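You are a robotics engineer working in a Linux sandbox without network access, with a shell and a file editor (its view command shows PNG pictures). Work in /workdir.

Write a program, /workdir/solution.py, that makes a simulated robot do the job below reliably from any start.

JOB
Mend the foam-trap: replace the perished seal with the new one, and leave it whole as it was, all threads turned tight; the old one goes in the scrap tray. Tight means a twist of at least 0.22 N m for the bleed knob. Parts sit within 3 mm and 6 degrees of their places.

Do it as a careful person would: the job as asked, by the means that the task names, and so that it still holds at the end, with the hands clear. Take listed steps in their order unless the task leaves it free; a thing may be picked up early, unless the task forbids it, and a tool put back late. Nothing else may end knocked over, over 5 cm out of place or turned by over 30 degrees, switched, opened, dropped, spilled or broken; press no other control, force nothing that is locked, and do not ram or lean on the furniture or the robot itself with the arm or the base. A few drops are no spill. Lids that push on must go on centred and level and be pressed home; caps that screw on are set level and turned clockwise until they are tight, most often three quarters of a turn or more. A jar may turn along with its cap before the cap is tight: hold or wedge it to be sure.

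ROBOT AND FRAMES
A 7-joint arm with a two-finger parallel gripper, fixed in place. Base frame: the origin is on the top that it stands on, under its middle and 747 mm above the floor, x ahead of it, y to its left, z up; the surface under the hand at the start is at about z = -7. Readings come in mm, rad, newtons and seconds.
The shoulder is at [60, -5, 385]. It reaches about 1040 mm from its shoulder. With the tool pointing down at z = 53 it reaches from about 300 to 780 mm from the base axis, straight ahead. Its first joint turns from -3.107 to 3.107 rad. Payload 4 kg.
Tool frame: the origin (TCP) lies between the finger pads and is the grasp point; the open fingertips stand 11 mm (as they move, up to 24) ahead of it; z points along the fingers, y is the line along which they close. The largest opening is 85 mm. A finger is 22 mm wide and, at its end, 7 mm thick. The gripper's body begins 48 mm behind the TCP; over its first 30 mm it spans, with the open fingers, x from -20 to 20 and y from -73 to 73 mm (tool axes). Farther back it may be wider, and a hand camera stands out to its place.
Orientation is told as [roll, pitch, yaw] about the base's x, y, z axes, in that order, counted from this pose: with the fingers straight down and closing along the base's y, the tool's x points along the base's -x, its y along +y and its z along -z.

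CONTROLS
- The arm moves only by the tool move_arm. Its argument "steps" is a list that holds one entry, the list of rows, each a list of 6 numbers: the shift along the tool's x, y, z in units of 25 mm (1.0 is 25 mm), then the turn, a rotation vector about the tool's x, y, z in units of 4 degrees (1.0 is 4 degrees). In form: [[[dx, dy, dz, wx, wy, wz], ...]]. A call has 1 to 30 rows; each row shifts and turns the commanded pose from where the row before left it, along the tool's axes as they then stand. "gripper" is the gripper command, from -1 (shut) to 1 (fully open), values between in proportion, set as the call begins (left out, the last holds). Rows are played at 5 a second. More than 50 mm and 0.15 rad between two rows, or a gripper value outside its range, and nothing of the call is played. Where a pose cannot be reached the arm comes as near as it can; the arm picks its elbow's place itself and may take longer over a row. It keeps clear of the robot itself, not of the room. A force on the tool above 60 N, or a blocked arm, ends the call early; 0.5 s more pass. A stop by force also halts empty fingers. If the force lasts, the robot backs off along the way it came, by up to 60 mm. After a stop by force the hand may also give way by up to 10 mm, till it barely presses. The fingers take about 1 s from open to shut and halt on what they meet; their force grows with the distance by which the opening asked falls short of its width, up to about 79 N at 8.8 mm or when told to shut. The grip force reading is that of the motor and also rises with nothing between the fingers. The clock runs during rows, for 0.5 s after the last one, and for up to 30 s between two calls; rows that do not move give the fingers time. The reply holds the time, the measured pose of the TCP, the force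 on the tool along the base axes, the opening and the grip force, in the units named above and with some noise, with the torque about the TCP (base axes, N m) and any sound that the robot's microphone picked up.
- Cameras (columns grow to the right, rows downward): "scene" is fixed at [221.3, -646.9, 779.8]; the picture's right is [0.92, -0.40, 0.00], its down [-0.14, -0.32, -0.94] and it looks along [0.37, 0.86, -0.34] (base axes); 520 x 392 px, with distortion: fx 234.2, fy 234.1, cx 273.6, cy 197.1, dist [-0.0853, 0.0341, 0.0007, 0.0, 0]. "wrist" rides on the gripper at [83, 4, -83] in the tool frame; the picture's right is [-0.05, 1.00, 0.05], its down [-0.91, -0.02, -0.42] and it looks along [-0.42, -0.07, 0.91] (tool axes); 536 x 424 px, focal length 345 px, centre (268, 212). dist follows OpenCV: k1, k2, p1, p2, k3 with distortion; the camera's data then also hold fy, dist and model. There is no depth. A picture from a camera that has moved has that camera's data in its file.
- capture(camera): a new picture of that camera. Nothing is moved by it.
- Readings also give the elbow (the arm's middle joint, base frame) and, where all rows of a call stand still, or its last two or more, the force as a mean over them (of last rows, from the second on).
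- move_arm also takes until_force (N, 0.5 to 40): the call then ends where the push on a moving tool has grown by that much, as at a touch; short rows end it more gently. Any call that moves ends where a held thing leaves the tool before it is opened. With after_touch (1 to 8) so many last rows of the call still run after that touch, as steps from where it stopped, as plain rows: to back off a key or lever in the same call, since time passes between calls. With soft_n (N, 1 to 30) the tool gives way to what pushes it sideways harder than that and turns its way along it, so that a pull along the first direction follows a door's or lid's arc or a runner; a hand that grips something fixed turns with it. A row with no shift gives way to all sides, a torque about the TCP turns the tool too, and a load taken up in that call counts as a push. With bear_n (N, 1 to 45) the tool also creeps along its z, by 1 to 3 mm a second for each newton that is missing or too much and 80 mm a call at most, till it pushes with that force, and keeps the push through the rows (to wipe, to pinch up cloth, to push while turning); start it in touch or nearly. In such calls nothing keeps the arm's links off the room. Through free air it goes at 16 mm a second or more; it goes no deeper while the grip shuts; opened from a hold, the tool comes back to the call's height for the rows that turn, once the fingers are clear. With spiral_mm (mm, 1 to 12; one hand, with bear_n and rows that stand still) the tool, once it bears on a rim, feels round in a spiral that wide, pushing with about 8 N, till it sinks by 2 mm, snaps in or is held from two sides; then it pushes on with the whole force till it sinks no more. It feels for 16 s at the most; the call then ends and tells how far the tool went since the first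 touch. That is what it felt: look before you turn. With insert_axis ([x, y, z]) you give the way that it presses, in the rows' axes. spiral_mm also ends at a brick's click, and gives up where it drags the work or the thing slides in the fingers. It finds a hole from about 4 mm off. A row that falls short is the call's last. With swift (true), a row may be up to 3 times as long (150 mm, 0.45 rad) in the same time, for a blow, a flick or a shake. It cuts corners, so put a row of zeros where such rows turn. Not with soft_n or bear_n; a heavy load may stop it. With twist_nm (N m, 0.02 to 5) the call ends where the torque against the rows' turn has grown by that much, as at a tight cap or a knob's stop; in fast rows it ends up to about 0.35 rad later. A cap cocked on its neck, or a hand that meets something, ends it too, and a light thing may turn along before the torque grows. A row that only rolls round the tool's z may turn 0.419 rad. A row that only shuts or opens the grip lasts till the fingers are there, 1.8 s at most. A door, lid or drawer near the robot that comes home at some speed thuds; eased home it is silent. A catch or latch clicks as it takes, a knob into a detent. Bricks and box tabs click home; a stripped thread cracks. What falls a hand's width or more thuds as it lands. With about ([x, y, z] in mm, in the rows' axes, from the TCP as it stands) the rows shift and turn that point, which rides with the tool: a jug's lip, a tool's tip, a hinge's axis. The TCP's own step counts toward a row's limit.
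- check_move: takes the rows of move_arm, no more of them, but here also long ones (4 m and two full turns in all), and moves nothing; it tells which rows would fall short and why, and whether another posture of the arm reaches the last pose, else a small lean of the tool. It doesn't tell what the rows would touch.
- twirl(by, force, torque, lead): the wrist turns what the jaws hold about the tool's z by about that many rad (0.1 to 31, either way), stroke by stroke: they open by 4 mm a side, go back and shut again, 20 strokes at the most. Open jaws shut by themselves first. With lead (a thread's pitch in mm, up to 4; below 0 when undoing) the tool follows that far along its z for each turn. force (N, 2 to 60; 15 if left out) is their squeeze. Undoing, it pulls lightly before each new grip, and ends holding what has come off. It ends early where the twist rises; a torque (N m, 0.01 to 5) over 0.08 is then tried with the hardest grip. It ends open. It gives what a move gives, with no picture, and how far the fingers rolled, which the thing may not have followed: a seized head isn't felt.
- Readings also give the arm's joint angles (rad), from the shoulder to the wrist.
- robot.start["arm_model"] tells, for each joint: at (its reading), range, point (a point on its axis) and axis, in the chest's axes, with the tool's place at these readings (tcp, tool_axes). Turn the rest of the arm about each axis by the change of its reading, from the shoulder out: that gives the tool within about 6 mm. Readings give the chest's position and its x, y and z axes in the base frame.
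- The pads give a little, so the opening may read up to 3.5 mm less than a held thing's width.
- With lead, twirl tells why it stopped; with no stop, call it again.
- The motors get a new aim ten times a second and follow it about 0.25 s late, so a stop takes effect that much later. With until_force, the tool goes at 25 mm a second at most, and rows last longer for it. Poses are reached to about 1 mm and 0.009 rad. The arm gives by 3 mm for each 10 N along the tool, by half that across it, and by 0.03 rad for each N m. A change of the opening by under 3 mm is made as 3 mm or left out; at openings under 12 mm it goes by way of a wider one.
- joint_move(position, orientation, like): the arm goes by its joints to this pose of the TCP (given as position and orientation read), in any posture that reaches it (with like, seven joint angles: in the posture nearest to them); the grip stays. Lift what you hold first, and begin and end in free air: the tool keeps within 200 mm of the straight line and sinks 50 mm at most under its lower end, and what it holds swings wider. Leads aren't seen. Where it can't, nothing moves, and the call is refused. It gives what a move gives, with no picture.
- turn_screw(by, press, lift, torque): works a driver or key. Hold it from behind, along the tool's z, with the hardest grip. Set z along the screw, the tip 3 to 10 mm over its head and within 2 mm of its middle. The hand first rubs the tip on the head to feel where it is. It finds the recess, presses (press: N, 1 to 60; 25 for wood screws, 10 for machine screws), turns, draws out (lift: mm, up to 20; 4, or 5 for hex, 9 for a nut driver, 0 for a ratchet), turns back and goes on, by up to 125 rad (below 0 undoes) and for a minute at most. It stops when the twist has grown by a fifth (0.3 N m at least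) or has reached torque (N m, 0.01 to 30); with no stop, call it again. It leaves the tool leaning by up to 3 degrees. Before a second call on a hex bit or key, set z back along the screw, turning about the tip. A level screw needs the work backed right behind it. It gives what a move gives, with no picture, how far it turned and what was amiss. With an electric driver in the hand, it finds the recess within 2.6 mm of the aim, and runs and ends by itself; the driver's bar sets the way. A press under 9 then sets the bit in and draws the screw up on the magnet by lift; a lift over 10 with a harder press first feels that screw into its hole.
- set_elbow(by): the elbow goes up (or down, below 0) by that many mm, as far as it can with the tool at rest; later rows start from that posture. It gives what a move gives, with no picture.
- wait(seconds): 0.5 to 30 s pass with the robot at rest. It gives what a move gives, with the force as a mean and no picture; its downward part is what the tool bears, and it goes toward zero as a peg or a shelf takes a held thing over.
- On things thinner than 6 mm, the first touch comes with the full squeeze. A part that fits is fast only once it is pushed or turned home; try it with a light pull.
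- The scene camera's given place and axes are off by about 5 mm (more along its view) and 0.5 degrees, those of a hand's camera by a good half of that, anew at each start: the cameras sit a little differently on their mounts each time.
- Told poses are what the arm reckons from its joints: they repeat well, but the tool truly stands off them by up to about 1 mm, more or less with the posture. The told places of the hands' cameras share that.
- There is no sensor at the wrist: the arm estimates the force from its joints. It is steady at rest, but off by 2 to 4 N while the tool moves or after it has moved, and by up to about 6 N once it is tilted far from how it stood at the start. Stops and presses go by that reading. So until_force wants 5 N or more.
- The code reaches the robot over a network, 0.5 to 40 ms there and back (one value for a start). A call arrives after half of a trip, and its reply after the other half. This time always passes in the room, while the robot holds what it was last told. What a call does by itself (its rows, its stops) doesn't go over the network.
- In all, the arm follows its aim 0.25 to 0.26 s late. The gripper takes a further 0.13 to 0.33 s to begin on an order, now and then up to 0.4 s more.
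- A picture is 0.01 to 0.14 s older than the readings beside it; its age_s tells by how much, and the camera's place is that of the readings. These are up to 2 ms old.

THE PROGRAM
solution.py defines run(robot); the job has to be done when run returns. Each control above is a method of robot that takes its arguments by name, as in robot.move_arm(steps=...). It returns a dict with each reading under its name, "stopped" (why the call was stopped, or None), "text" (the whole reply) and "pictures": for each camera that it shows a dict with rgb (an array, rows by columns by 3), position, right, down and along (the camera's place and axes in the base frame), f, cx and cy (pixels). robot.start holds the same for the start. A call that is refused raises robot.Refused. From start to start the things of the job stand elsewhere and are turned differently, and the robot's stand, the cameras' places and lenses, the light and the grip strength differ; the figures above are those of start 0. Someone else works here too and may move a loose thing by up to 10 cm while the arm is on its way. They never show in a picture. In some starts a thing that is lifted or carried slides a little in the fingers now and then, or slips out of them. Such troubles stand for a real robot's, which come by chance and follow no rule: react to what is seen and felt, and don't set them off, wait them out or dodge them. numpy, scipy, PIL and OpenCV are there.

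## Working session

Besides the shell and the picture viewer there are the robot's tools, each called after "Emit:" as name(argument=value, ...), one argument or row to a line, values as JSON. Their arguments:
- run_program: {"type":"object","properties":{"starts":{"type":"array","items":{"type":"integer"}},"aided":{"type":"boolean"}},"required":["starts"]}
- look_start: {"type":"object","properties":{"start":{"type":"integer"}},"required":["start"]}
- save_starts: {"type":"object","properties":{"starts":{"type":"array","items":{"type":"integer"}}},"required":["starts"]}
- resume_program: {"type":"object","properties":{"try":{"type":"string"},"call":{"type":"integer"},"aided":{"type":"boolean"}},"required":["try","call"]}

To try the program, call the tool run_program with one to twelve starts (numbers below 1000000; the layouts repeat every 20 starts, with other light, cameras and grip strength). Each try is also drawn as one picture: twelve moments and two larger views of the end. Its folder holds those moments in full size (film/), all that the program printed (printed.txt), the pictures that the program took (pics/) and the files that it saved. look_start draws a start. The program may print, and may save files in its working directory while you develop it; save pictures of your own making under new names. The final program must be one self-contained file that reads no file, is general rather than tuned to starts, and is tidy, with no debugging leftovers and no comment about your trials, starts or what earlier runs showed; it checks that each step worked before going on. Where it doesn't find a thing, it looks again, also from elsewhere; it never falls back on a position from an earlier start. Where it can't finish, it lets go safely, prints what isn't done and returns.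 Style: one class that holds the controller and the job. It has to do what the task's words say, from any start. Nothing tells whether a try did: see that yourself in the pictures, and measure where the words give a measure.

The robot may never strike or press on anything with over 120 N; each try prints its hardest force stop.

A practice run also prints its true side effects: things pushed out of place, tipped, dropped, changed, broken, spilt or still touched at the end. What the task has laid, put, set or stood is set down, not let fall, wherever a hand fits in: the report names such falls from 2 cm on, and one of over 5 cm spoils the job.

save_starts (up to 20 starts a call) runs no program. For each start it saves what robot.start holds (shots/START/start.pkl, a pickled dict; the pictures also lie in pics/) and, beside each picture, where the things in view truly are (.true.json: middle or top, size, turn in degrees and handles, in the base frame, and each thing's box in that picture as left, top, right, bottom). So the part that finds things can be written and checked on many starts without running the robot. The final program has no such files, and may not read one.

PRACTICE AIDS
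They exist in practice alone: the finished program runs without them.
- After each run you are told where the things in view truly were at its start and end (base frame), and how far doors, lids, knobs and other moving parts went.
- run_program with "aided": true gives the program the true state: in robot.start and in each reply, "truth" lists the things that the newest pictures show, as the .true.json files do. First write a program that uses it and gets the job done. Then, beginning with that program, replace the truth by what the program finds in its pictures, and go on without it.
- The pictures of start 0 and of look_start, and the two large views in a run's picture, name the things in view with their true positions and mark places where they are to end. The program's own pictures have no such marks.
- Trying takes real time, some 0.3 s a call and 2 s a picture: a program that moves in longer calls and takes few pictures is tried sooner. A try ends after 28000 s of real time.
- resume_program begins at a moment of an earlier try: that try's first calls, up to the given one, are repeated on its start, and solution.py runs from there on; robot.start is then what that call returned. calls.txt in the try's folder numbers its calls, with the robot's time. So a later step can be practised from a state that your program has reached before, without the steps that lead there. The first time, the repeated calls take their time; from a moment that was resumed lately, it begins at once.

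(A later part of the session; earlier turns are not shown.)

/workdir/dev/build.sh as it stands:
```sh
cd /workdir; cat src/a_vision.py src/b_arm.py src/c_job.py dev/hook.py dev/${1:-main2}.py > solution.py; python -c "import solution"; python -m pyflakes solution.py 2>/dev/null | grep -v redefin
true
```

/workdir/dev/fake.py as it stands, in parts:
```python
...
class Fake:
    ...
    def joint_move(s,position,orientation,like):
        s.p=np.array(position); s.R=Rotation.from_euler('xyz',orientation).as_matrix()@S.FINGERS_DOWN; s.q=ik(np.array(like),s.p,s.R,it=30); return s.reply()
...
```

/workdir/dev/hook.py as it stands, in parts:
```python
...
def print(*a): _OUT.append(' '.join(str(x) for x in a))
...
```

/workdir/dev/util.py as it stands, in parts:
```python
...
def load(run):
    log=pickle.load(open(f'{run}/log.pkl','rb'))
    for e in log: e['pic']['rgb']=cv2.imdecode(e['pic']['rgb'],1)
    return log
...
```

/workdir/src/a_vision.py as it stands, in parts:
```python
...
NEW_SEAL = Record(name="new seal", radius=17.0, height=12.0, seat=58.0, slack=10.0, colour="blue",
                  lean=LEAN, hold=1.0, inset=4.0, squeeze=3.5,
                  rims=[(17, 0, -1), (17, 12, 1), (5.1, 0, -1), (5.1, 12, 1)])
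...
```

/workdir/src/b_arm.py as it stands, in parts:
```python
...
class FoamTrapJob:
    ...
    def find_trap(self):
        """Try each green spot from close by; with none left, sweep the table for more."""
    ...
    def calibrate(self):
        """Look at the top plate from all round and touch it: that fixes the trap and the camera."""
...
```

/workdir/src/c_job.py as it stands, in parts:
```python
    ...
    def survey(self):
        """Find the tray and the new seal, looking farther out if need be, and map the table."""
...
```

Emit:
run_program(
  starts=[124,125,126,127,128,129,130,131,132,133,134,135],
)

```text
start 124: the program ran to its end; ended at 803 s after 258 calls; force stops 0; side effects: none; picture: runs/033_start124/film.png
truly, at the start (base frame, mm): seal middle [92.0, -435.0, 5.0], turned -178.0 degrees; float middle [135.0, -311.0, 90.0], turned -84.0 degrees; sight tube middle [135.0, -311.0, 104.0], turned -84.0 degrees; top plate middle [135.0, -311.0, 162.0], turned -84.0 degrees; bleed knob middle [135.0, -311.0, 182.0], turned -84.0 degrees; scrap tray top [214.0, -545.0, 3.0], turned -121.0 degrees; leaflet middle [372.0, -40.0, 132.0], turned -82.0 degrees
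truly, at the end (base frame, mm): float middle [135.0, -310.0, 90.0], turned -73.0 degrees; sight tube middle [135.0, -311.0, 104.0], turned -87.0 degrees; top plate middle [136.0, -311.0, 162.0], turned -86.0 degrees; bleed knob middle [135.0, -311.0, 182.0], turned -174.0 degrees; perished seal middle [215.0, -544.0, 9.0], turned -81.0 degrees; scrap tray top [214.0, -545.0, 3.0], turned -121.0 degrees; scrap tray middle [214.0, -545.0, 12.0], turned -121.0 degrees
The foam-trap is mended.

start 125: the program ran to its end; ended at 885 s after 277 calls; force stops 0; side effects: none; picture: runs/033_start125/film.png
truly, at the start (base frame, mm): seal middle [501.0, 141.0, -4.0], turned -147.0 degrees; float middle [331.0, 197.0, 81.0], turned -7.0 degrees; sight tube middle [331.0, 197.0, 95.0], turned -7.0 degrees; top plate middle [331.0, 197.0, 153.0], turned -7.0 degrees; bleed knob middle [331.0, 197.0, 175.0], turned 66.0 degrees; perished seal middle [331.0, 197.0, 54.0], turned -7.0 degrees; scrap tray top [622.0, 243.0, -6.0], turned 18.0 degrees
truly, at the end (base frame, mm): seal middle [331.0, 197.0, 54.0], turned 145.0 degrees; float middle [329.0, 197.0, 81.0], turned -7.0 degrees; sight tube middle [331.0, 197.0, 95.0], turned -6.0 degrees; top plate middle [331.0, 197.0, 153.0], turned -7.0 degrees; bleed knob middle [331.0, 197.0, 173.0], turned 135.0 degrees; perished seal middle [623.0, 245.0, 0.0], turned -52.0 degrees; scrap tray top [623.0, 243.0, -6.0], turned 18.0 degrees; leaflet middle [168.0, 443.0, 123.0], turned -7.0 degrees
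The foam-trap is mended.

start 126: the program ran to its end; ended at 717 s after 222 calls; force stops 0; side effects: none; picture: runs/033_start126/film.png
truly, at the start (base frame, mm): seal middle [265.0, -503.0, 6.0], turned -172.0 degrees; float middle [194.0, -307.0, 91.0], turned -89.0 degrees; sight tube middle [194.0, -307.0, 105.0], turned -89.0 degrees; top plate middle [194.0, -307.0, 163.0], turned -89.0 degrees; bleed knob middle [194.0, -307.0, 184.0], turned 38.0 degrees
truly, at the end (base frame, mm): float middle [195.0, -308.0, 91.0], turned -103.0 degrees; sight tube middle [194.0, -307.0, 105.0], turned -94.0 degrees; top plate middle [194.0, -308.0, 163.0], turned 53.0 degrees; bleed knob middle [194.0, -307.0, 183.0], turned 96.0 degrees; scrap tray middle [151.0, -543.0, 12.0], turned 81.0 degrees
The foam-trap is mended.

start 127: the program ran to its end; ended at 805 s after 243 calls; force stops 0; side effects: none; picture: runs/033_start127/film.png
truly, at the start (base frame, mm): seal middle [535.0, 301.0, -1.0], turned 42.0 degrees; float middle [399.0, 179.0, 84.0], turned 9.0 degrees; sight tube middle [399.0, 179.0, 98.0], turned 9.0 degrees; top plate middle [399.0, 179.0, 156.0], turned 9.0 degrees; bleed knob middle [399.0, 179.0, 176.0], turned 9.0 degrees; scrap tray top [642.0, 260.0, -3.0], turned -71.0 degrees
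truly, at the end (base frame, mm): float middle [399.0, 178.0, 84.0], turned -34.0 degrees; sight tube middle [400.0, 180.0, 98.0], turned 9.0 degrees; top plate middle [399.0, 179.0, 156.0], turned -5.0 degrees; bleed knob middle [399.0, 179.0, 176.0], turned -115.0 degrees; perished seal middle [643.0, 262.0, 3.0], turned 48.0 degrees; scrap tray top [643.0, 260.0, -3.0], turned -71.0 degrees
The foam-trap is mended.

start 128: the program ran to its end; ended at 793 s after 246 calls; force stops 0; side effects: none; picture: runs/033_start128/film.png
truly, at the start (base frame, mm): seal middle [-10.0, -534.0, 4.0], turned 32.0 degrees; float middle [132.0, -331.0, 89.0], turned -94.0 degrees; sight tube middle [132.0, -331.0, 103.0], turned -94.0 degrees; top plate middle [132.0, -331.0, 161.0], turned -94.0 degrees; bleed knob middle [132.0, -331.0, 181.0], turned -94.0 degrees; scrap tray top [156.0, -657.0, 2.0], turned -123.0 degrees
truly, at the end (base frame, mm): float middle [131.0, -332.0, 89.0], turned -94.0 degrees; sight tube middle [132.0, -331.0, 103.0], turned -93.0 degrees; top plate middle [132.0, -332.0, 161.0], turned -94.0 degrees; bleed knob middle [132.0, -331.0, 181.0], turned 172.0 degrees; perished seal middle [155.0, -656.0, 8.0], turned -55.0 degrees; scrap tray top [156.0, -658.0, 2.0], turned -123.0 degrees
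The foam-trap is mended.

start 129: the program ran to its end; ended at 764 s after 227 calls; force stops 0; side effects: none; picture: runs/033_start129/film.png
truly, at the start (base frame, mm): seal middle [671.0, -25.0, -2.0], turned 150.0 degrees; float middle [442.0, 81.0, 83.0], turned -11.0 degrees; sight tube middle [442.0, 81.0, 97.0], turned -11.0 degrees; top plate middle [442.0, 81.0, 155.0], turned -11.0 degrees; bleed knob middle [442.0, 81.0, 174.0], turned -11.0 degrees; perished seal middle [442.0, 81.0, 56.0], turned -11.0 degrees; scrap tray top [633.0, 110.0, -4.0], turned 127.0 degrees; leaflet middle [205.0, 301.0, 124.0], turned -9.0 degrees
truly, at the end (base frame, mm): seal middle [442.0, 81.0, 56.0], turned 136.0 degrees; float middle [442.0, 80.0, 83.0], turned -11.0 degrees; sight tube middle [442.0, 81.0, 97.0], turned -11.0 degrees; top plate middle [442.0, 80.0, 155.0], turned -10.0 degrees; bleed knob middle [442.0, 81.0, 175.0], turned -138.0 degrees; perished seal middle [634.0, 111.0, 2.0], turned 4.0 degrees; scrap tray top [633.0, 110.0, -4.0], turned 127.0 degrees; scrap tray middle [633.0, 110.0, 4.0], turned 127.0 degrees; leaflet middle [205.0, 301.0, 124.0], turned -9.0 degrees
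The foam-trap is mended.

start 130: the program ran to its end; ended at 738 s after 221 calls; force stops 0; side effects: none; picture: runs/033_start130/film.png
truly, at the start (base frame, mm): seal middle [567.0, -94.0, 0.0], turned -70.0 degrees; float middle [483.0, 45.0, 85.0], turned -7.0 degrees; sight tube middle [483.0, 45.0, 99.0], turned -7.0 degrees; top plate middle [483.0, 45.0, 157.0], turned -7.0 degrees; bleed knob middle [483.0, 45.0, 177.0], turned 122.0 degrees; perished seal middle [483.0, 45.0, 58.0], turned -7.0 degrees; scrap tray top [782.0, -43.0, -2.0], turned 23.0 degrees
truly, at the end (base frame, mm): seal middle [484.0, 46.0, 58.0], turned -67.0 degrees; float middle [483.0, 45.0, 85.0], turned -25.0 degrees; sight tube middle [483.0, 45.0, 99.0], turned -6.0 degrees; top plate middle [483.0, 45.0, 157.0], turned -7.0 degrees; bleed knob middle [483.0, 45.0, 177.0], turned 149.0 degrees; perished seal middle [783.0, -41.0, 4.0], turned 52.0 degrees; scrap tray top [782.0, -43.0, -2.0], turned 23.0 degrees
The foam-trap is mended.

start 131: the program ran to its end; ended at 790 s after 255 calls; force stops 0; side effects: none; picture: runs/033_start131/film.png
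truly, at the start (base frame, mm): seal middle [566.0, 222.0, -2.0], turned -99.0 degrees; float middle [413.0, 346.0, 83.0], turned 12.0 degrees; sight tube middle [413.0, 346.0, 97.0], turned 12.0 degrees; top plate middle [413.0, 346.0, 155.0], turned 12.0 degrees; bleed knob middle [413.0, 346.0, 176.0], turned -164.0 degrees; perished seal middle [413.0, 346.0, 56.0], turned 12.0 degrees; scrap tray top [626.0, 398.0, -4.0], turned 6.0 degrees; scrap tray middle [626.0, 398.0, 5.0], turned 6.0 degrees; leaflet middle [205.0, 484.0, 125.0], turned 18.0 degrees
truly, at the end (base frame, mm): seal middle [413.0, 347.0, 56.0], turned -6.0 degrees; float middle [412.0, 346.0, 83.0], turned -3.0 degrees; sight tube middle [413.0, 347.0, 97.0], turned 11.0 degrees; top plate middle [413.0, 347.0, 155.0], turned 19.0 degrees; bleed knob middle [413.0, 346.0, 175.0], turned -166.0 degrees; perished seal middle [624.0, 399.0, 2.0], turned -52.0 degrees; scrap tray top [626.0, 398.0, -4.0], turned 6.0 degrees; leaflet middle [205.0, 484.0, 125.0], turned 18.0 degrees; scrap tray middle [626.0, 398.0, 5.0], turned 6.0 degrees
The perished seal: it left the fingers; trying again.
The foam-trap is mended.

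start 132: the program ran to its end; ended at 82 s after 51 calls; force stops 0; side effects: none; picture: runs/033_start132/film.png
truly, at the start (base frame, mm): seal middle [144.0, 574.0, 2.0], turned -63.0 degrees; float middle [31.0, 414.0, 87.0], turned 57.0 degrees; sight tube middle [31.0, 414.0, 101.0], turned 57.0 degrees; top plate middle [31.0, 414.0, 159.0], turned 57.0 degrees; bleed knob middle [31.0, 414.0, 180.0], turned 160.0 degrees; perished seal middle [31.0, 414.0, 60.0], turned 57.0 degrees; scrap tray top [277.0, 664.0, 0.0], turned 12.0 degrees; leaflet middle [-287.0, 356.0, 128.0], turned 60.0 degrees
truly, at the end (base frame, mm): seal middle [144.0, 574.0, 2.0], turned -63.0 degrees; float middle [31.0, 414.0, 87.0], turned 57.0 degrees; sight tube middle [31.0, 414.0, 101.0], turned 57.0 degrees; top plate middle [31.0, 414.0, 159.0], turned 57.0 degrees; bleed knob middle [31.0, 414.0, 180.0], turned 160.0 degrees; scrap tray top [277.0, 664.0, 0.0], turned 12.0 degrees; leaflet middle [-287.0, 356.0, 128.0], turned 60.0 degrees
Stopped: the new seal or the scrap tray was not found.
Not done: bleed knob taken off, top plate taken off, sight tube taken off, float taken off, perished seal put in the scrap tray, new seal fitted, float fitted, sight tube fitted, top plate fitted, bleed knob screwed tight

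start 133: the program ran to its end; ended at 785 s after 256 calls; force stops 0; side effects: none; picture: runs/033_start133/film.png
truly, at the start (base frame, mm): seal middle [494.0, 361.0, -3.0], turned -137.0 degrees; float middle [354.0, 290.0, 82.0], turned 10.0 degrees; sight tube middle [354.0, 290.0, 96.0], turned 10.0 degrees; top plate middle [354.0, 290.0, 154.0], turned 10.0 degrees; bleed knob middle [354.0, 290.0, 174.0], turned 142.0 degrees; perished seal middle [354.0, 290.0, 55.0], turned 10.0 degrees; scrap tray top [538.0, 204.0, -5.0], turned -164.0 degrees; scrap tray middle [538.0, 204.0, 4.0], turned -164.0 degrees
truly, at the end (base frame, mm): seal middle [354.0, 291.0, 55.0], turned -133.0 degrees; float middle [354.0, 290.0, 82.0], turned -64.0 degrees; sight tube middle [355.0, 291.0, 96.0], turned 10.0 degrees; top plate middle [354.0, 291.0, 154.0], turned 11.0 degrees; bleed knob middle [354.0, 290.0, 174.0], turned 170.0 degrees; perished seal middle [537.0, 204.0, 1.0], turned -39.0 degrees; scrap tray top [539.0, 204.0, -5.0], turned -164.0 degrees; scrap tray middle [539.0, 204.0, 4.0], turned -164.0 degrees
The foam-trap is mended.

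start 134: the program ran to its end; ended at 749 s after 224 calls; force stops 0; side effects: none; picture: runs/033_start134/film.png
truly, at the start (base frame, mm): seal middle [594.0, 129.0, 3.0], turned 1.0 degrees; float middle [426.0, 190.0, 88.0], turned -8.0 degrees; sight tube middle [426.0, 190.0, 102.0], turned -8.0 degrees; top plate middle [426.0, 190.0, 160.0], turned -8.0 degrees; bleed knob middle [426.0, 190.0, 182.0], turned -9.0 degrees; perished seal middle [426.0, 190.0, 61.0], turned -8.0 degrees; scrap tray top [756.0, 115.0, 1.0], turned -13.0 degrees
truly, at the end (base frame, mm): seal middle [426.0, 190.0, 61.0], turned 14.0 degrees; float middle [426.0, 189.0, 88.0], turned -9.0 degrees; sight tube middle [427.0, 190.0, 102.0], turned -8.0 degrees; top plate middle [426.0, 189.0, 160.0], turned -8.0 degrees; bleed knob middle [426.0, 190.0, 180.0], turned -131.0 degrees; perished seal middle [754.0, 115.0, 7.0], turned 44.0 degrees; scrap tray top [756.0, 115.0, 1.0], turned -13.0 degrees
The foam-trap is mended.

start 135: the program ran to its end; ended at 786 s after 249 calls; force stops 0; side effects: none; picture: runs/033_start135/film.png
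truly, at the start (base frame, mm): seal middle [425.0, 69.0, -1.0], turned 97.0 degrees; float middle [350.0, 210.0, 84.0], turned -4.0 degrees; sight tube middle [350.0, 210.0, 98.0], turned -4.0 degrees; top plate middle [350.0, 210.0, 156.0], turned -4.0 degrees; bleed knob middle [350.0, 210.0, 176.0], turned -4.0 degrees; perished seal middle [350.0, 210.0, 57.0], turned -4.0 degrees; scrap tray top [624.0, 61.0, -3.0], turned -36.0 degrees; scrap tray middle [624.0, 61.0, 5.0], turned -36.0 degrees
truly, at the end (base frame, mm): seal middle [349.0, 210.0, 57.0], turned 122.0 degrees; float middle [350.0, 211.0, 84.0], turned -5.0 degrees; sight tube middle [350.0, 210.0, 98.0], turned -3.0 degrees; top plate middle [350.0, 210.0, 156.0], turned -1.0 degrees; bleed knob middle [350.0, 210.0, 176.0], turned -141.0 degrees; perished seal middle [626.0, 62.0, 3.0], turned -105.0 degrees; scrap tray top [625.0, 61.0, -3.0], turned -36.0 degrees; leaflet middle [154.0, 433.0, 125.0], turned 3.0 degrees
The foam-trap is mended.
```

```bash
cd /workdir && ls runs/033_start132/pics | grep png | tr '\n' ' '; python - <<'EOF'
import glob,cv2,numpy as np
fs=sorted(glob.glob('runs/033_start132/pics/*_wrist.png'))[-11:]
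ims=[]
for f in fs+['runs/033_start132/pics/000_scene.png']:
    im=cv2.resize(cv2.imread(f),(402,318),interpolation=cv2.INTER_AREA); cv2.putText(im,f[-13:-4],(3,14),0,0.5,(255,255,255),1); ims.append(im)
cv2.imwrite('dev/t.png',np.vstack([np.hstack(ims[i:i+4]) for i in range(0,12,4)]))
EOF
```

```text
000_scene.png 000_wrist.png 005_wrist.png 007_wrist.png 010_wrist.png 012_wrist.png 014_wrist.png 017_wrist.png 019_wrist.png 022_wrist.png 024_wrist.png 026_wrist.png 037_wrist.png 039_wrist.png 042_wrist.png 044_wrist.png 046_wrist.png 049_wrist.png 051_wrist.png 053_wrist.png 055_wrist.png 057_wrist.png 060_wrist.png 
```

View /workdir/dev/t.png

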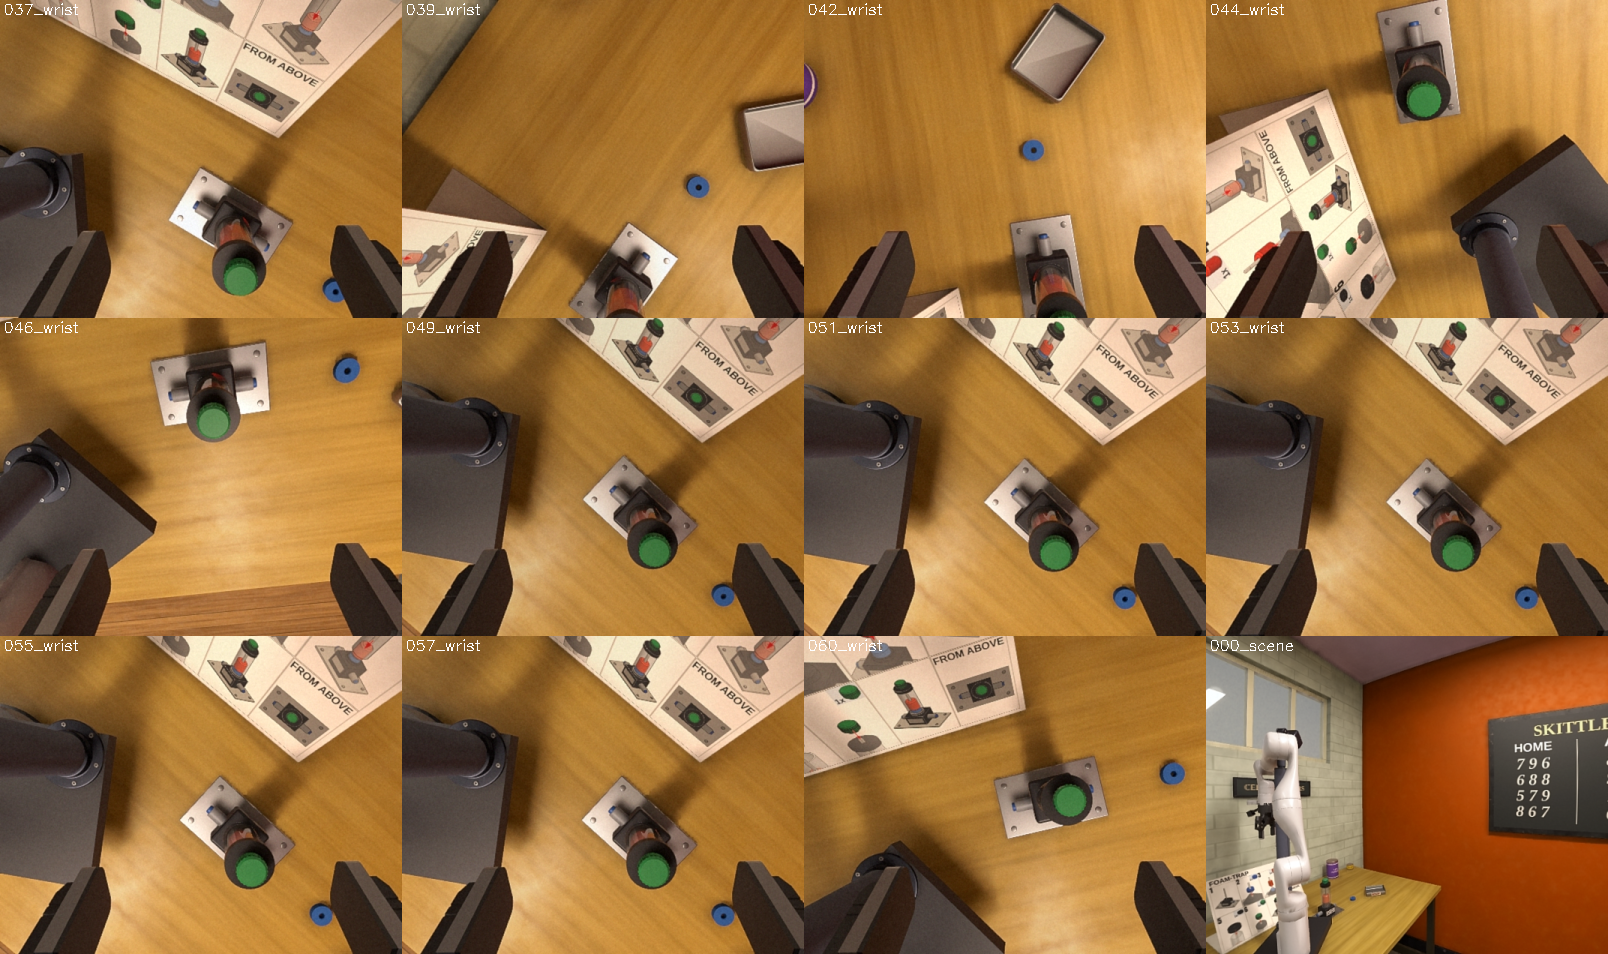

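```bash
cd /workdir && cat > dev/main7.py <<'EOF'
def _main(job):
    try:
        job.find_trap(); job.calibrate(); print('CAL', job.trap, job.camera_shift, job.camera_turn*1000); job.survey()
        print('OK', job.tray.middle, '%.2f' % job.tray.score, job.loose[NEW_SEAL.name].place, '%.2f %.2f' % (job.loose[NEW_SEAL.name].score, job.loose[NEW_SEAL.name].merit))
    except RuntimeError as e:
        print('FAIL', e)
EOF
sh dev/build.sh main7
```

```text
(no output)
```

Emit:
run_program(
  starts=[132],
  aided=true,
)

```text
start 132: the program ran to its end; ended at 51 s after 38 calls; force stops 0; side effects: none; picture: runs/034_start132/film.png
truly, at the start (base frame, mm): seal middle [144.0, 574.0, 2.0], turned -63.0 degrees; float middle [31.0, 414.0, 87.0], turned 57.0 degrees; sight tube middle [31.0, 414.0, 101.0], turned 57.0 degrees; top plate middle [31.0, 414.0, 159.0], turned 57.0 degrees; bleed knob middle [31.0, 414.0, 180.0], turned 160.0 degrees; perished seal middle [31.0, 414.0, 60.0], turned 57.0 degrees; scrap tray top [277.0, 664.0, 0.0], turned 12.0 degrees; leaflet middle [-287.0, 356.0, 128.0], turned 60.0 degrees
truly, at the end (base frame, mm): seal middle [144.0, 574.0, 2.0], turned -63.0 degrees; float middle [31.0, 414.0, 87.0], turned 57.0 degrees; sight tube middle [31.0, 414.0, 101.0], turned 57.0 degrees; top plate middle [31.0, 414.0, 159.0], turned 57.0 degrees; bleed knob middle [31.0, 414.0, 180.0], turned 160.0 degrees; scrap tray top [277.0, 664.0, 0.0], turned 12.0 degrees; leaflet middle [-287.0, 356.0, 128.0], turned 60.0 degrees
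04 -55.76] [  17.03 -173.62   -0.55]
OK [210.45 614.62  80.19] 0.37 [ 78.92 532.23  80.2 ] 0.44 1.09
END 42 s 235 MB
```

```bash
cd /workdir && cp dev/final_v33.py solution.py; f=$(ls -d runs/*_start132 | tail -1)/trace.txt; grep -v "likeliest\|fit_part" $f | sed 's/ F \[.*Mz [-0-9.]* w [0-9.]* [-0-9.]*//' | cut -c1-260
```

```text
    #2 move_arm 2.2 [-211.8, 311.6, 420.6] q [2.391, 0.253, 0.141, 1.518, -0.037, 1.377, 0.044]  
  @2 unfold () -> None 
    #3 move_arm 5.3 [-137.3, 343.3, 397.2] q [2.883, 0.333, 1.084, 1.651, -0.302, 1.344, 0.693]  EX {'out of reach, approached as far as the arm can': "row 3 (row 3: the arm would meet the robot's body; short by 22.0 mm and 0.035 rad)"}
    #5 move_arm 9.3 [30.4, 417.0, 340.2] q [2.517, 0.7, 1.504, 1.719, -0.71, 1.415, -0.405]  EX {'out of reach, approached as far as the arm can': "row 17 (row 17: the arm would meet the robot's body; short by 7.0 mm and 0.07 rad)"}
  @6 sight_plate (view) -> {foot=[ 33.74 416.52 151.1 ] match=0.87} 
  @6 sight_plate (view) -> {foot=[ 31.27 411.63 151.35] match=0.84} 
@6 find_trap () -> None 
    #7 move_arm 10.5 [29.9, 417.7, 336.3] q [2.513, 0.7, 1.492, 1.724, -0.714, 1.403, -0.389]  EX {'out of reach, approached as far as the arm can': "row 1 (row 1: the arm would meet the robot's body; short by 31.0 mm and 0.105 rad)"}
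  @8 sight_plate (view) -> {foot=[ 31.15 411.4  151.46] match=0.85} 
    #9 move_arm 11.4 [30.1, 417.6, 333.2] q [2.513, 0.707, 1.496, 1.731, -0.723, 1.4, -0.408]  EX {'out of reach, approached as far as the arm can': "row 1 (row 1: the arm would meet the robot's body; short by 8.0 mm and 0.087 rad)"}
  @10 sight_plate (view) -> {foot=[ 31.07 411.3  151.48] match=0.85} 
    #11 move_arm 13.7 [29.9, 416.5, 234.3] q [2.759, 1.199, 1.609, 1.831, -0.796, 1.216, -0.974]  
  @12 sight_plate (view) -> {foot=[ 28.87 411.81 152.81] match=0.72} 
    #13 move_arm 16.0 [29.3, 416.3, 282.7] q [2.552, 0.977, 1.609, 1.747, -0.834, 1.457, -1.26]  EX {'out of reach, approached as far as the arm can': "row 8 (row 8: the arm would meet the robot's body; short by 7.0 mm and 0.087 rad)"}
  @14 sight_plate (view) -> {foot=[ 29.39 411.4  152.43] match=0.85} 
    #15 move_arm 20.5 [29.6, 417.0, 296.4] q [2.524, 0.695, 1.421, 1.845, -0.752, 1.225, 0.627]  EX {'out of reach, approached as far as the arm can': "row 19 (row 19: the arm would meet the robot's body; short by 1.0 mm and 0.105 rad)"}
  @16 sight_plate (view) -> {foot=[ 31.55 413.45 152.48] match=0.85} 
    #17 move_arm 22.2 [29.7, 416.7, 293.4] q [2.536, 0.826, 1.576, 1.854, -0.883, 1.354, 0.906]  EX {'out of reach, approached as far as the arm can': "row 2 (row 2: the arm would meet the robot's body; short by 2.0 mm and 0.087 rad)"}
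  @18 sight_plate (view) -> {foot=[ 31.32 413.3  152.22] match=0.80} 
    #19 move_arm 23.9 [29.4, 416.7, 277.9] q [2.517, 0.707, 1.47, 1.976, -0.93, 1.166, 1.365]  EX {'out of reach, approached as far as the arm can': "row 5 (row 5: the arm would meet the robot's body; short by 3.0 mm and 0.07 rad)"}
  @20 sight_plate (view) -> {foot=[ 31.3  413.88 153.  ] match=0.84} 
    #21 move_arm 24.9 [29.4, 416.7, 277.8] q [2.517, 0.707, 1.47, 1.974, -0.93, 1.168, 1.365]  EX {'out of reach, approached as far as the arm can': "row 1 (row 1: the arm would meet the robot's body; short by 8.0 mm and 0.087 rad)"}
  @22 sight_plate (view) -> {foot=[ 31.34 413.94 153.12] match=0.84} 
    #23 move_arm 26.6 [29.4, 416.6, 277.7] q [2.515, 0.705, 1.468, 1.974, -0.929, 1.166, 1.368]  
    #24 move_arm 27.3 [29.4, 416.6, 277.7] q [2.515, 0.705, 1.468, 1.974, -0.929, 1.166, 1.368]  EX {'out of reach, approached as far as the arm can': "row 1 (row 1: the arm would meet the robot's body; short by 16.0 mm and 0.087 rad)"}
    #25 move_arm 33.8 [29.6, 416.6, 276.7] q [2.513, 0.707, 1.466, 1.976, -0.932, 1.164, 1.37]  
    #26 move_arm 34.6 [29.6, 416.6, 276.7] q [2.513, 0.707, 1.466, 1.976, -0.932, 1.164, 1.37]  EX {'out of reach, approached as far as the arm can': "row 1 (row 1: the arm would meet the robot's body; short by 24.0 mm and 0.0 rad)"}
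@26 calibrate () -> None 
CAL [ 26.45 416.12  80.19] [ 42.61  -1.04 -55.76] [  17.03 -173.62   -0.55]
    #27 move_arm 36.1 [29.6, 416.6, 276.7] q [2.513, 0.707, 1.466, 1.976, -0.932, 1.164, 1.37]  
    #28 move_arm 37.0 [29.5, 416.1, 320.9] q [2.569, 0.658, 1.557, 1.902, -0.845, 1.255, 1.299]  
    #29 move_arm 40.0 [-66.6, 391.8, 372.2] q [2.55, 0.623, 1.527, 1.773, -0.923, 1.625, 2.281]  EX {'out of reach, approached as far as the arm can': "row 12 (row 12: the arm would meet the robot's body; short by 10.0 mm and 0.105 rad)"}
    #31 move_arm 41.8 [-38.3, 451.7, 381.8] q [2.498, 0.712, 1.649, 1.763, -1.101, 1.614, 1.911]  EX {'out of reach, approached as far as the arm can': "row 6 (row 6: the arm would meet the robot's body; short by 14.0 mm and 0.105 rad)"}
    #33 move_arm 46.0 [113.4, 466.4, 393.4] q [2.576, 1.056, 2.023, 1.754, -0.963, 1.401, 0.016]  EX {'out of reach, approached as far as the arm can': "row 18 (row 18: the arm would meet the robot's body; short by 4.0 mm and 0.052 rad)"}
    #35 move_arm 47.8 [26.6, 415.2, 399.7] q [2.539, 0.822, 1.796, 1.592, -0.803, 1.712, 0.052]  
    #37 move_arm 51.2 [26.8, 415.5, 399.0] q [2.548, 0.627, 1.546, 1.592, -0.627, 1.539, 1.471]  
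    @38 find_tray (480) -> {middle=[210.45 614.62  80.19] turn=0.24 score=0.37} 
  @38 spot_tray (480) -> True 
    @38 find_part (new seal,([0. 0. 1.]),0.30) -> {part=new seal place=[ 78.92 532.23  80.2 ] axis=[0. 0. 1.] fallen=False merit=1.09 score=0.44 handicap=0.00}  TRUE [144. 574.  -4.] tilt 0
  @38 spot (new seal,480,([0. 0. 1.]),0.50,0.28) -> True  TRUE [144. 574.  -4.] tilt 0
@38 survey () -> None 
OK [210.45 614.62  80.19] 0.37 [ 78.92 532.23  80.2 ] 0.44 1.09
```

```bash
cd /workdir && cat > dev/probe.py <<'EOF'
import numpy as np
def run(robot):
    s = robot.start
    print(s["position"], s["orientation"], s["joint angles"], s["elbow"])
    a0 = np.arctan2(s["position"][1], s["position"][0] - 60)
    for a in (a0, a0 - 0.2, a0 - 0.4, a0 - 0.7, a0 - 1.0, a0 - 1.5):
        p = [60 + 420 * np.cos(a), 420 * np.sin(a), 420]
        try:
            r = robot.joint_move(position=p, orientation=[0, 0, float((a + 2 * np.pi) % (2 * np.pi) - np.pi)], like=[float(a), 0.3, 0, 1.4, 0, 1.4, 0])
            print("%.2f" % a, "ok", r["t"], r["position"], r["joint angles"], r["elbow"], r["stopped"])
        except robot.Refused as e:
            print("%.2f" % a, "refused", e)
EOF
cp dev/probe.py solution.py; python - <<'EOF'
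import glob,pickle,numpy as np
for f in sorted(glob.glob('shots/*/start.pkl'),key=lambda f:int(f.split('/')[1])):
    s=pickle.load(open(f,'rb')); p=s['position']
    print(f.split('/')[1], p, '%.2f'%np.arctan2(p[1],p[0]-60), s['joint angles'], s['elbow'])
EOF
```

```text
0 [417.5, 192.3, 424.9] 0.49 [0.042, 0.288, -0.602, 1.511, 0.164, 1.393, 2.485] [176.2, -2.0, 789.1]
1 [303.8, 389.1, 401.7] 1.01 [0.96, 0.374, -0.072, 1.41, 0.026, 1.36, 2.108] [151.9, 121.9, 777.1]
2 [398.2, 229.8, 441.4] 0.60 [0.255, 0.267, -0.456, 1.463, 0.117, 1.44, 2.431] [165.9, 21.0, 790.9]
3 [381.6, 305.6, 450.5] 0.76 [0.754, 0.316, -0.003, 1.333, 0.002, 1.494, 2.382] [159.0, 86.2, 785.0]
4 [-68.7, -369.8, 469.9] -1.91 [-1.855, 0.185, 0.066, 1.447, -0.012, 1.511, -1.22] [33.0, -73.2, 798.0]
5 [207.9, 400.9, 380.0] 1.22 [1.155, 0.312, -0.082, 1.569, 0.026, 1.262, 1.899] [117.0, 115.9, 785.1]
6 [47.5, -454.0, 401.5] -1.60 [-1.557, 0.356, 0.065, 1.433, -0.023, 1.353, -1.52] [56.8, -147.0, 779.0]
7 [476.5, -13.5, 443.9] -0.03 [-0.824, 0.567, -1.372, 1.421, 0.555, 1.588, 2.642] [202.0, -169.0, 743.0]
8 [-184.3, -327.4, 458.2] -2.21 [-2.161, 0.229, 0.072, 1.428, -0.016, 1.487, -0.908] [1.9, -76.9, 795.0]
9 [518.0, 164.0, 428.2] 0.34 [-0.129, 0.555, -0.864, 1.222, 0.414, 1.539, 2.473] [275.0, -36.2, 744.8]
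10 [514.6, 175.7, 435.8] 0.37 [-0.031, 0.515, -0.712, 1.201, 0.328, 1.539, 2.517] [263.2, -13.0, 752.9]
11 [419.4, 101.7, 449.2] 0.28 [-0.67, 0.492, -1.48, 1.532, 0.49, 1.559, 2.337] [204.0, -129.0, 759.0]
12 [313.9, 379.5, 375.8] 0.98 [0.923, 0.38, -0.08, 1.482, 0.031, 1.279, 2.135] [157.9, 121.0, 776.0]
13 [448.2, 101.9, 431.1] 0.26 [-0.518, 0.428, -1.159, 1.501, 0.391, 1.47, 2.496] [202.1, -92.0, 770.0]
14 [469.6, 208.2, 468.0] 0.47 [0.155, 0.396, -0.506, 1.213, 0.188, 1.578, 2.515] [219.2, 19.0, 774.0]
15 [541.2, -50.1, 376.4] -0.10 [0.356, 0.503, 0.756, 1.405, -0.344, 1.367, -2.735] [256.1, 64.8, 751.1]
16 [416.7, 60.4, 407.9] 0.17 [-0.798, 0.431, -1.375, 1.674, 0.431, 1.395, 2.501] [171.1, -129.1, 770.1]
17 [389.6, 244.0, 448.2] 0.64 [0.335, 0.26, -0.401, 1.443, 0.101, 1.457, 2.405] [162.0, 29.0, 792.0]
18 [493.5, 227.5, 430.7] 0.48 [0.194, 0.48, -0.497, 1.21, 0.222, 1.504, 2.484] [248.8, 31.0, 760.1]
19 [459.0, -18.5, 389.3] -0.05 [2.197, -0.89, 1.33, 1.663, 0.864, 1.696, 2.292] [258.0, -256.0, 654.0]
```

Emit:
run_program(
  starts=[132,112,152],
  aided=true,
)

```text
start 132: the program ran to its end; ended at 0 s after 6 calls; force stops 0; side effects: none; picture: runs/035_start132/film.png
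truly, at the start (base frame, mm): seal middle [144.0, 574.0, 2.0], turned -63.0 degrees; float middle [31.0, 414.0, 87.0], turned 57.0 degrees; sight tube middle [31.0, 414.0, 101.0], turned 57.0 degrees; top plate middle [31.0, 414.0, 159.0], turned 57.0 degrees; bleed knob middle [31.0, 414.0, 180.0], turned 160.0 degrees; perished seal middle [31.0, 414.0, 60.0], turned 57.0 degrees; scrap tray top [277.0, 664.0, 0.0], turned 12.0 degrees; leaflet middle [-287.0, 356.0, 128.0], turned 60.0 degrees
truly, at the end (base frame, mm): seal middle [144.0, 574.0, 2.0], turned -63.0 degrees; float middle [31.0, 414.0, 87.0], turned 57.0 degrees; sight tube middle [31.0, 414.0, 101.0], turned 57.0 degrees; top plate middle [31.0, 414.0, 159.0], turned 57.0 degrees; bleed knob middle [31.0, 414.0, 180.0], turned 160.0 degrees; perished seal middle [31.0, 414.0, 60.0], turned 57.0 degrees; scrap tray top [277.0, 664.0, 0.0], turned 12.0 degrees; leaflet middle [-287.0, 356.0, 128.0], turned 60.0 degrees
[-211.1, 311.5, 442.8] [0.002, -0.002, 0.0] [2.334, 0.241, 0.063, 1.459, -0.014, 1.442, 0.871] [-6.1, 77.0, 793.0]
2.29 refused it found no way there; nothing moved
2.09 refused it found no way there; nothing moved
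1.89 refused it found no way there; nothing moved
1.59 refused it found no way there; nothing moved
1.29 refused it found no way there; nothing moved
0.79 refused it found no way there; nothing moved

start 112: the program ran to its end; ended at 12 s after 6 calls; force stops 0; side effects: none; picture: runs/035_start112/film.png
truly, at the start (base frame, mm): seal middle [144.0, 574.0, 2.0], turned -62.0 degrees; float middle [30.0, 414.0, 87.0], turned 57.0 degrees; sight tube middle [30.0, 414.0, 101.0], turned 57.0 degrees; top plate middle [30.0, 414.0, 159.0], turned 57.0 degrees; bleed knob middle [30.0, 414.0, 180.0], turned 160.0 degrees; perished seal middle [30.0, 414.0, 60.0], turned 57.0 degrees; scrap tray top [277.0, 664.0, 0.0], turned 12.0 degrees
truly, at the end (base frame, mm): seal middle [144.0, 574.0, 2.0], turned -62.0 degrees; float middle [30.0, 414.0, 87.0], turned 57.0 degrees; sight tube middle [30.0, 414.0, 101.0], turned 57.0 degrees; top plate middle [30.0, 414.0, 159.0], turned 57.0 degrees; bleed knob middle [30.0, 414.0, 180.0], turned 160.0 degrees; perished seal middle [30.0, 414.0, 60.0], turned 57.0 degrees; scrap tray top [277.0, 664.0, 0.0], turned 12.0 degrees
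[66.8, 438.5, 386.3] [0.0, 0.0, 0.0] [1.518, 0.332, -0.047, 1.52, 0.017, 1.288, 1.574] [73.1, 135.8, 782.9]
1.56 refused it found no way there; nothing moved
1.36 ok 5.3 [149.7, 410.5, 420.6] [1.33, 0.267, -0.03, 1.499, 0.009, 1.372, -0.01] [92.0, 106.2, 790.9] None
1.16 ok 6.6 [230.1, 384.2, 419.5] [1.096, 0.271, -0.073, 1.497, 0.019, 1.372, -0.012] [115.7, 97.1, 790.1] None
0.86 ok 8.1 [335.7, 317.0, 420.1] [0.841, 0.269, -0.014, 1.497, 0.003, 1.375, 0.002] [139.2, 80.3, 789.8] None
0.56 ok 9.7 [416.7, 221.4, 420.0] [0.499, 0.271, -0.068, 1.497, 0.016, 1.374, -0.01] [161.1, 49.1, 790.1] None
0.06 ok 11.6 [479.6, 22.6, 419.6] [0.035, 0.272, -0.021, 1.494, 0.005, 1.379, -0.002] [172.9, -1.0, 790.2] None

start 152: the program ran to its end; ended at 14 s after 6 calls; force stops 0; side effects: none; picture: runs/035_start152/film.png
truly, at the start (base frame, mm): seal middle [144.0, 574.0, 2.0], turned -63.0 degrees; float middle [31.0, 414.0, 87.0], turned 57.0 degrees; sight tube middle [31.0, 414.0, 101.0], turned 57.0 degrees; top plate middle [31.0, 414.0, 159.0], turned 57.0 degrees; bleed knob middle [31.0, 414.0, 180.0], turned 160.0 degrees; perished seal middle [31.0, 414.0, 60.0], turned 57.0 degrees; scrap tray top [277.0, 664.0, 0.0], turned 12.0 degrees; scrap tray middle [277.0, 664.0, 8.0], turned 12.0 degrees
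truly, at the end (base frame, mm): seal middle [144.0, 574.0, 2.0], turned -63.0 degrees; float middle [31.0, 414.0, 87.0], turned 57.0 degrees; sight tube middle [31.0, 414.0, 101.0], turned 57.0 degrees; top plate middle [31.0, 414.0, 159.0], turned 57.0 degrees; bleed knob middle [31.0, 414.0, 180.0], turned 160.0 degrees; perished seal middle [31.0, 414.0, 60.0], turned 57.0 degrees; scrap tray top [277.0, 664.0, 0.0], turned 12.0 degrees
[175.8, 444.1, 375.5] [0.0, 0.0, -0.002] [1.272, 0.387, -0.061, 1.475, 0.024, 1.281, 1.805] [112.0, 150.1, 774.9]
1.32 ok 5.9 [165.8, 406.3, 420.2] [1.316, 0.265, 0.005, 1.501, -0.002, 1.372, 0.007] [93.1, 105.1, 791.1] None
1.12 ok 7.2 [244.5, 377.1, 419.8] [1.08, 0.269, -0.042, 1.497, 0.012, 1.374, -0.01] [117.0, 96.0, 791.0] None
0.92 ok 8.4 [315.9, 332.9, 419.8] [0.897, 0.269, -0.021, 1.497, 0.007, 1.375, -0.002] [134.0, 83.9, 791.0] None
0.62 ok 10.0 [402.7, 242.5, 419.4] [0.545, 0.272, -0.089, 1.497, 0.023, 1.375, -0.019] [159.0, 54.0, 789.8] None
0.32 ok 11.6 [458.9, 130.0, 419.9] [0.264, 0.271, -0.063, 1.496, 0.016, 1.375, -0.012] [170.1, 24.0, 790.2] None
-0.18 ok 13.6 [473.0, -77.1, 419.8] [-0.251, 0.272, -0.08, 1.494, 0.017, 1.375, -0.016] [168.1, -32.9, 790.0] None
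```

View /workdir/runs/034_start132/film.png

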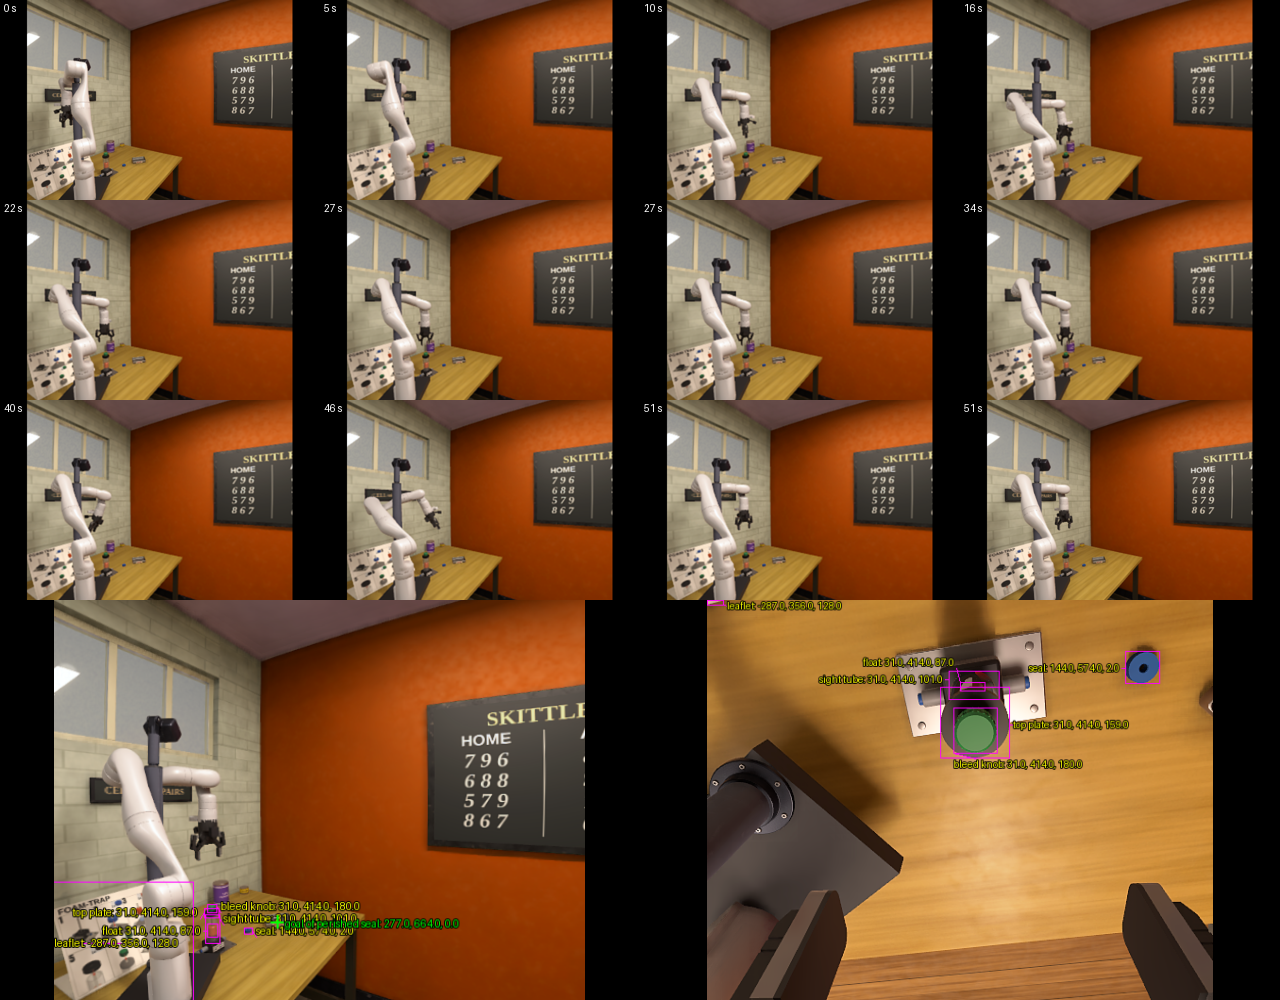

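Emit:
save_starts(
  starts=[172,192,212,232,252,272,292,312,332,352,372,392,412,432,452,472,492,512,532,552],
)

```text
shots/172: start.pkl, pics/000_scene.true.json, pics/000_wrist.true.json
shots/192: start.pkl, pics/000_scene.true.json, pics/000_wrist.true.json
shots/212: start.pkl, pics/000_scene.true.json, pics/000_wrist.true.json
shots/232: start.pkl, pics/000_scene.true.json, pics/000_wrist.true.json
shots/252: start.pkl, pics/000_scene.true.json, pics/000_wrist.true.json
shots/272: start.pkl, pics/000_scene.true.json, pics/000_wrist.true.json
shots/292: start.pkl, pics/000_scene.true.json, pics/000_wrist.true.json
shots/312: start.pkl, pics/000_scene.true.json, pics/000_wrist.true.json
shots/332: start.pkl, pics/000_scene.true.json, pics/000_wrist.true.json
shots/352: start.pkl, pics/000_scene.true.json, pics/000_wrist.true.json
shots/372: start.pkl, pics/000_scene.true.json, pics/000_wrist.true.json
shots/392: start.pkl, pics/000_scene.true.json, pics/000_wrist.true.json
shots/412: start.pkl, pics/000_scene.true.json, pics/000_wrist.true.json
shots/432: start.pkl, pics/000_scene.true.json, pics/000_wrist.true.json
shots/452: start.pkl, pics/000_scene.true.json, pics/000_wrist.true.json
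shots/472: start.pkl, pics/000_scene.true.json, pics/000_wrist.true.json
shots/492: start.pkl, pics/000_scene.true.json, pics/000_wrist.true.json
shots/512: start.pkl, pics/000_scene.true.json, pics/000_wrist.true.json
shots/532: start.pkl, pics/000_scene.true.json, pics/000_wrist.true.json
shots/552: start.pkl, pics/000_scene.true.json, pics/000_wrist.true.json
```

Emit:
save_starts(
  starts=[201,221,241,261,281,218,238,258,278,298,205,225,245,208,228,248,204,224,206,226],
)

```text
shots/201: start.pkl, pics/000_scene.true.json, pics/000_wrist.true.json
shots/221: start.pkl, pics/000_scene.true.json, pics/000_wrist.true.json
shots/241: start.pkl, pics/000_scene.true.json, pics/000_wrist.true.json
shots/261: start.pkl, pics/000_scene.true.json, pics/000_wrist.true.json
shots/281: start.pkl, pics/000_scene.true.json, pics/000_wrist.true.json
shots/218: start.pkl, pics/000_scene.true.json, pics/000_wrist.true.json
shots/238: start.pkl, pics/000_scene.true.json, pics/000_wrist.true.json
shots/258: start.pkl, pics/000_scene.true.json, pics/000_wrist.true.json
shots/278: start.pkl, pics/000_scene.true.json, pics/000_wrist.true.json
shots/298: start.pkl, pics/000_scene.true.json, pics/000_wrist.true.json
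shots/205: start.pkl, pics/000_scene.true.json, pics/000_wrist.true.json
shots/225: start.pkl, pics/000_scene.true.json, pics/000_wrist.true.json
shots/245: start.pkl, pics/000_scene.true.json, pics/000_wrist.true.json
shots/208: start.pkl, pics/000_scene.true.json, pics/000_wrist.true.json
shots/228: start.pkl, pics/000_scene.true.json, pics/000_wrist.true.json
shots/248: start.pkl, pics/000_scene.true.json, pics/000_wrist.true.json
shots/204: start.pkl, pics/000_scene.true.json, pics/000_wrist.true.json
shots/224: start.pkl, pics/000_scene.true.json, pics/000_wrist.true.json
shots/206: start.pkl, pics/000_scene.true.json, pics/000_wrist.true.json
shots/226: start.pkl, pics/000_scene.true.json, pics/000_wrist.true.json
```

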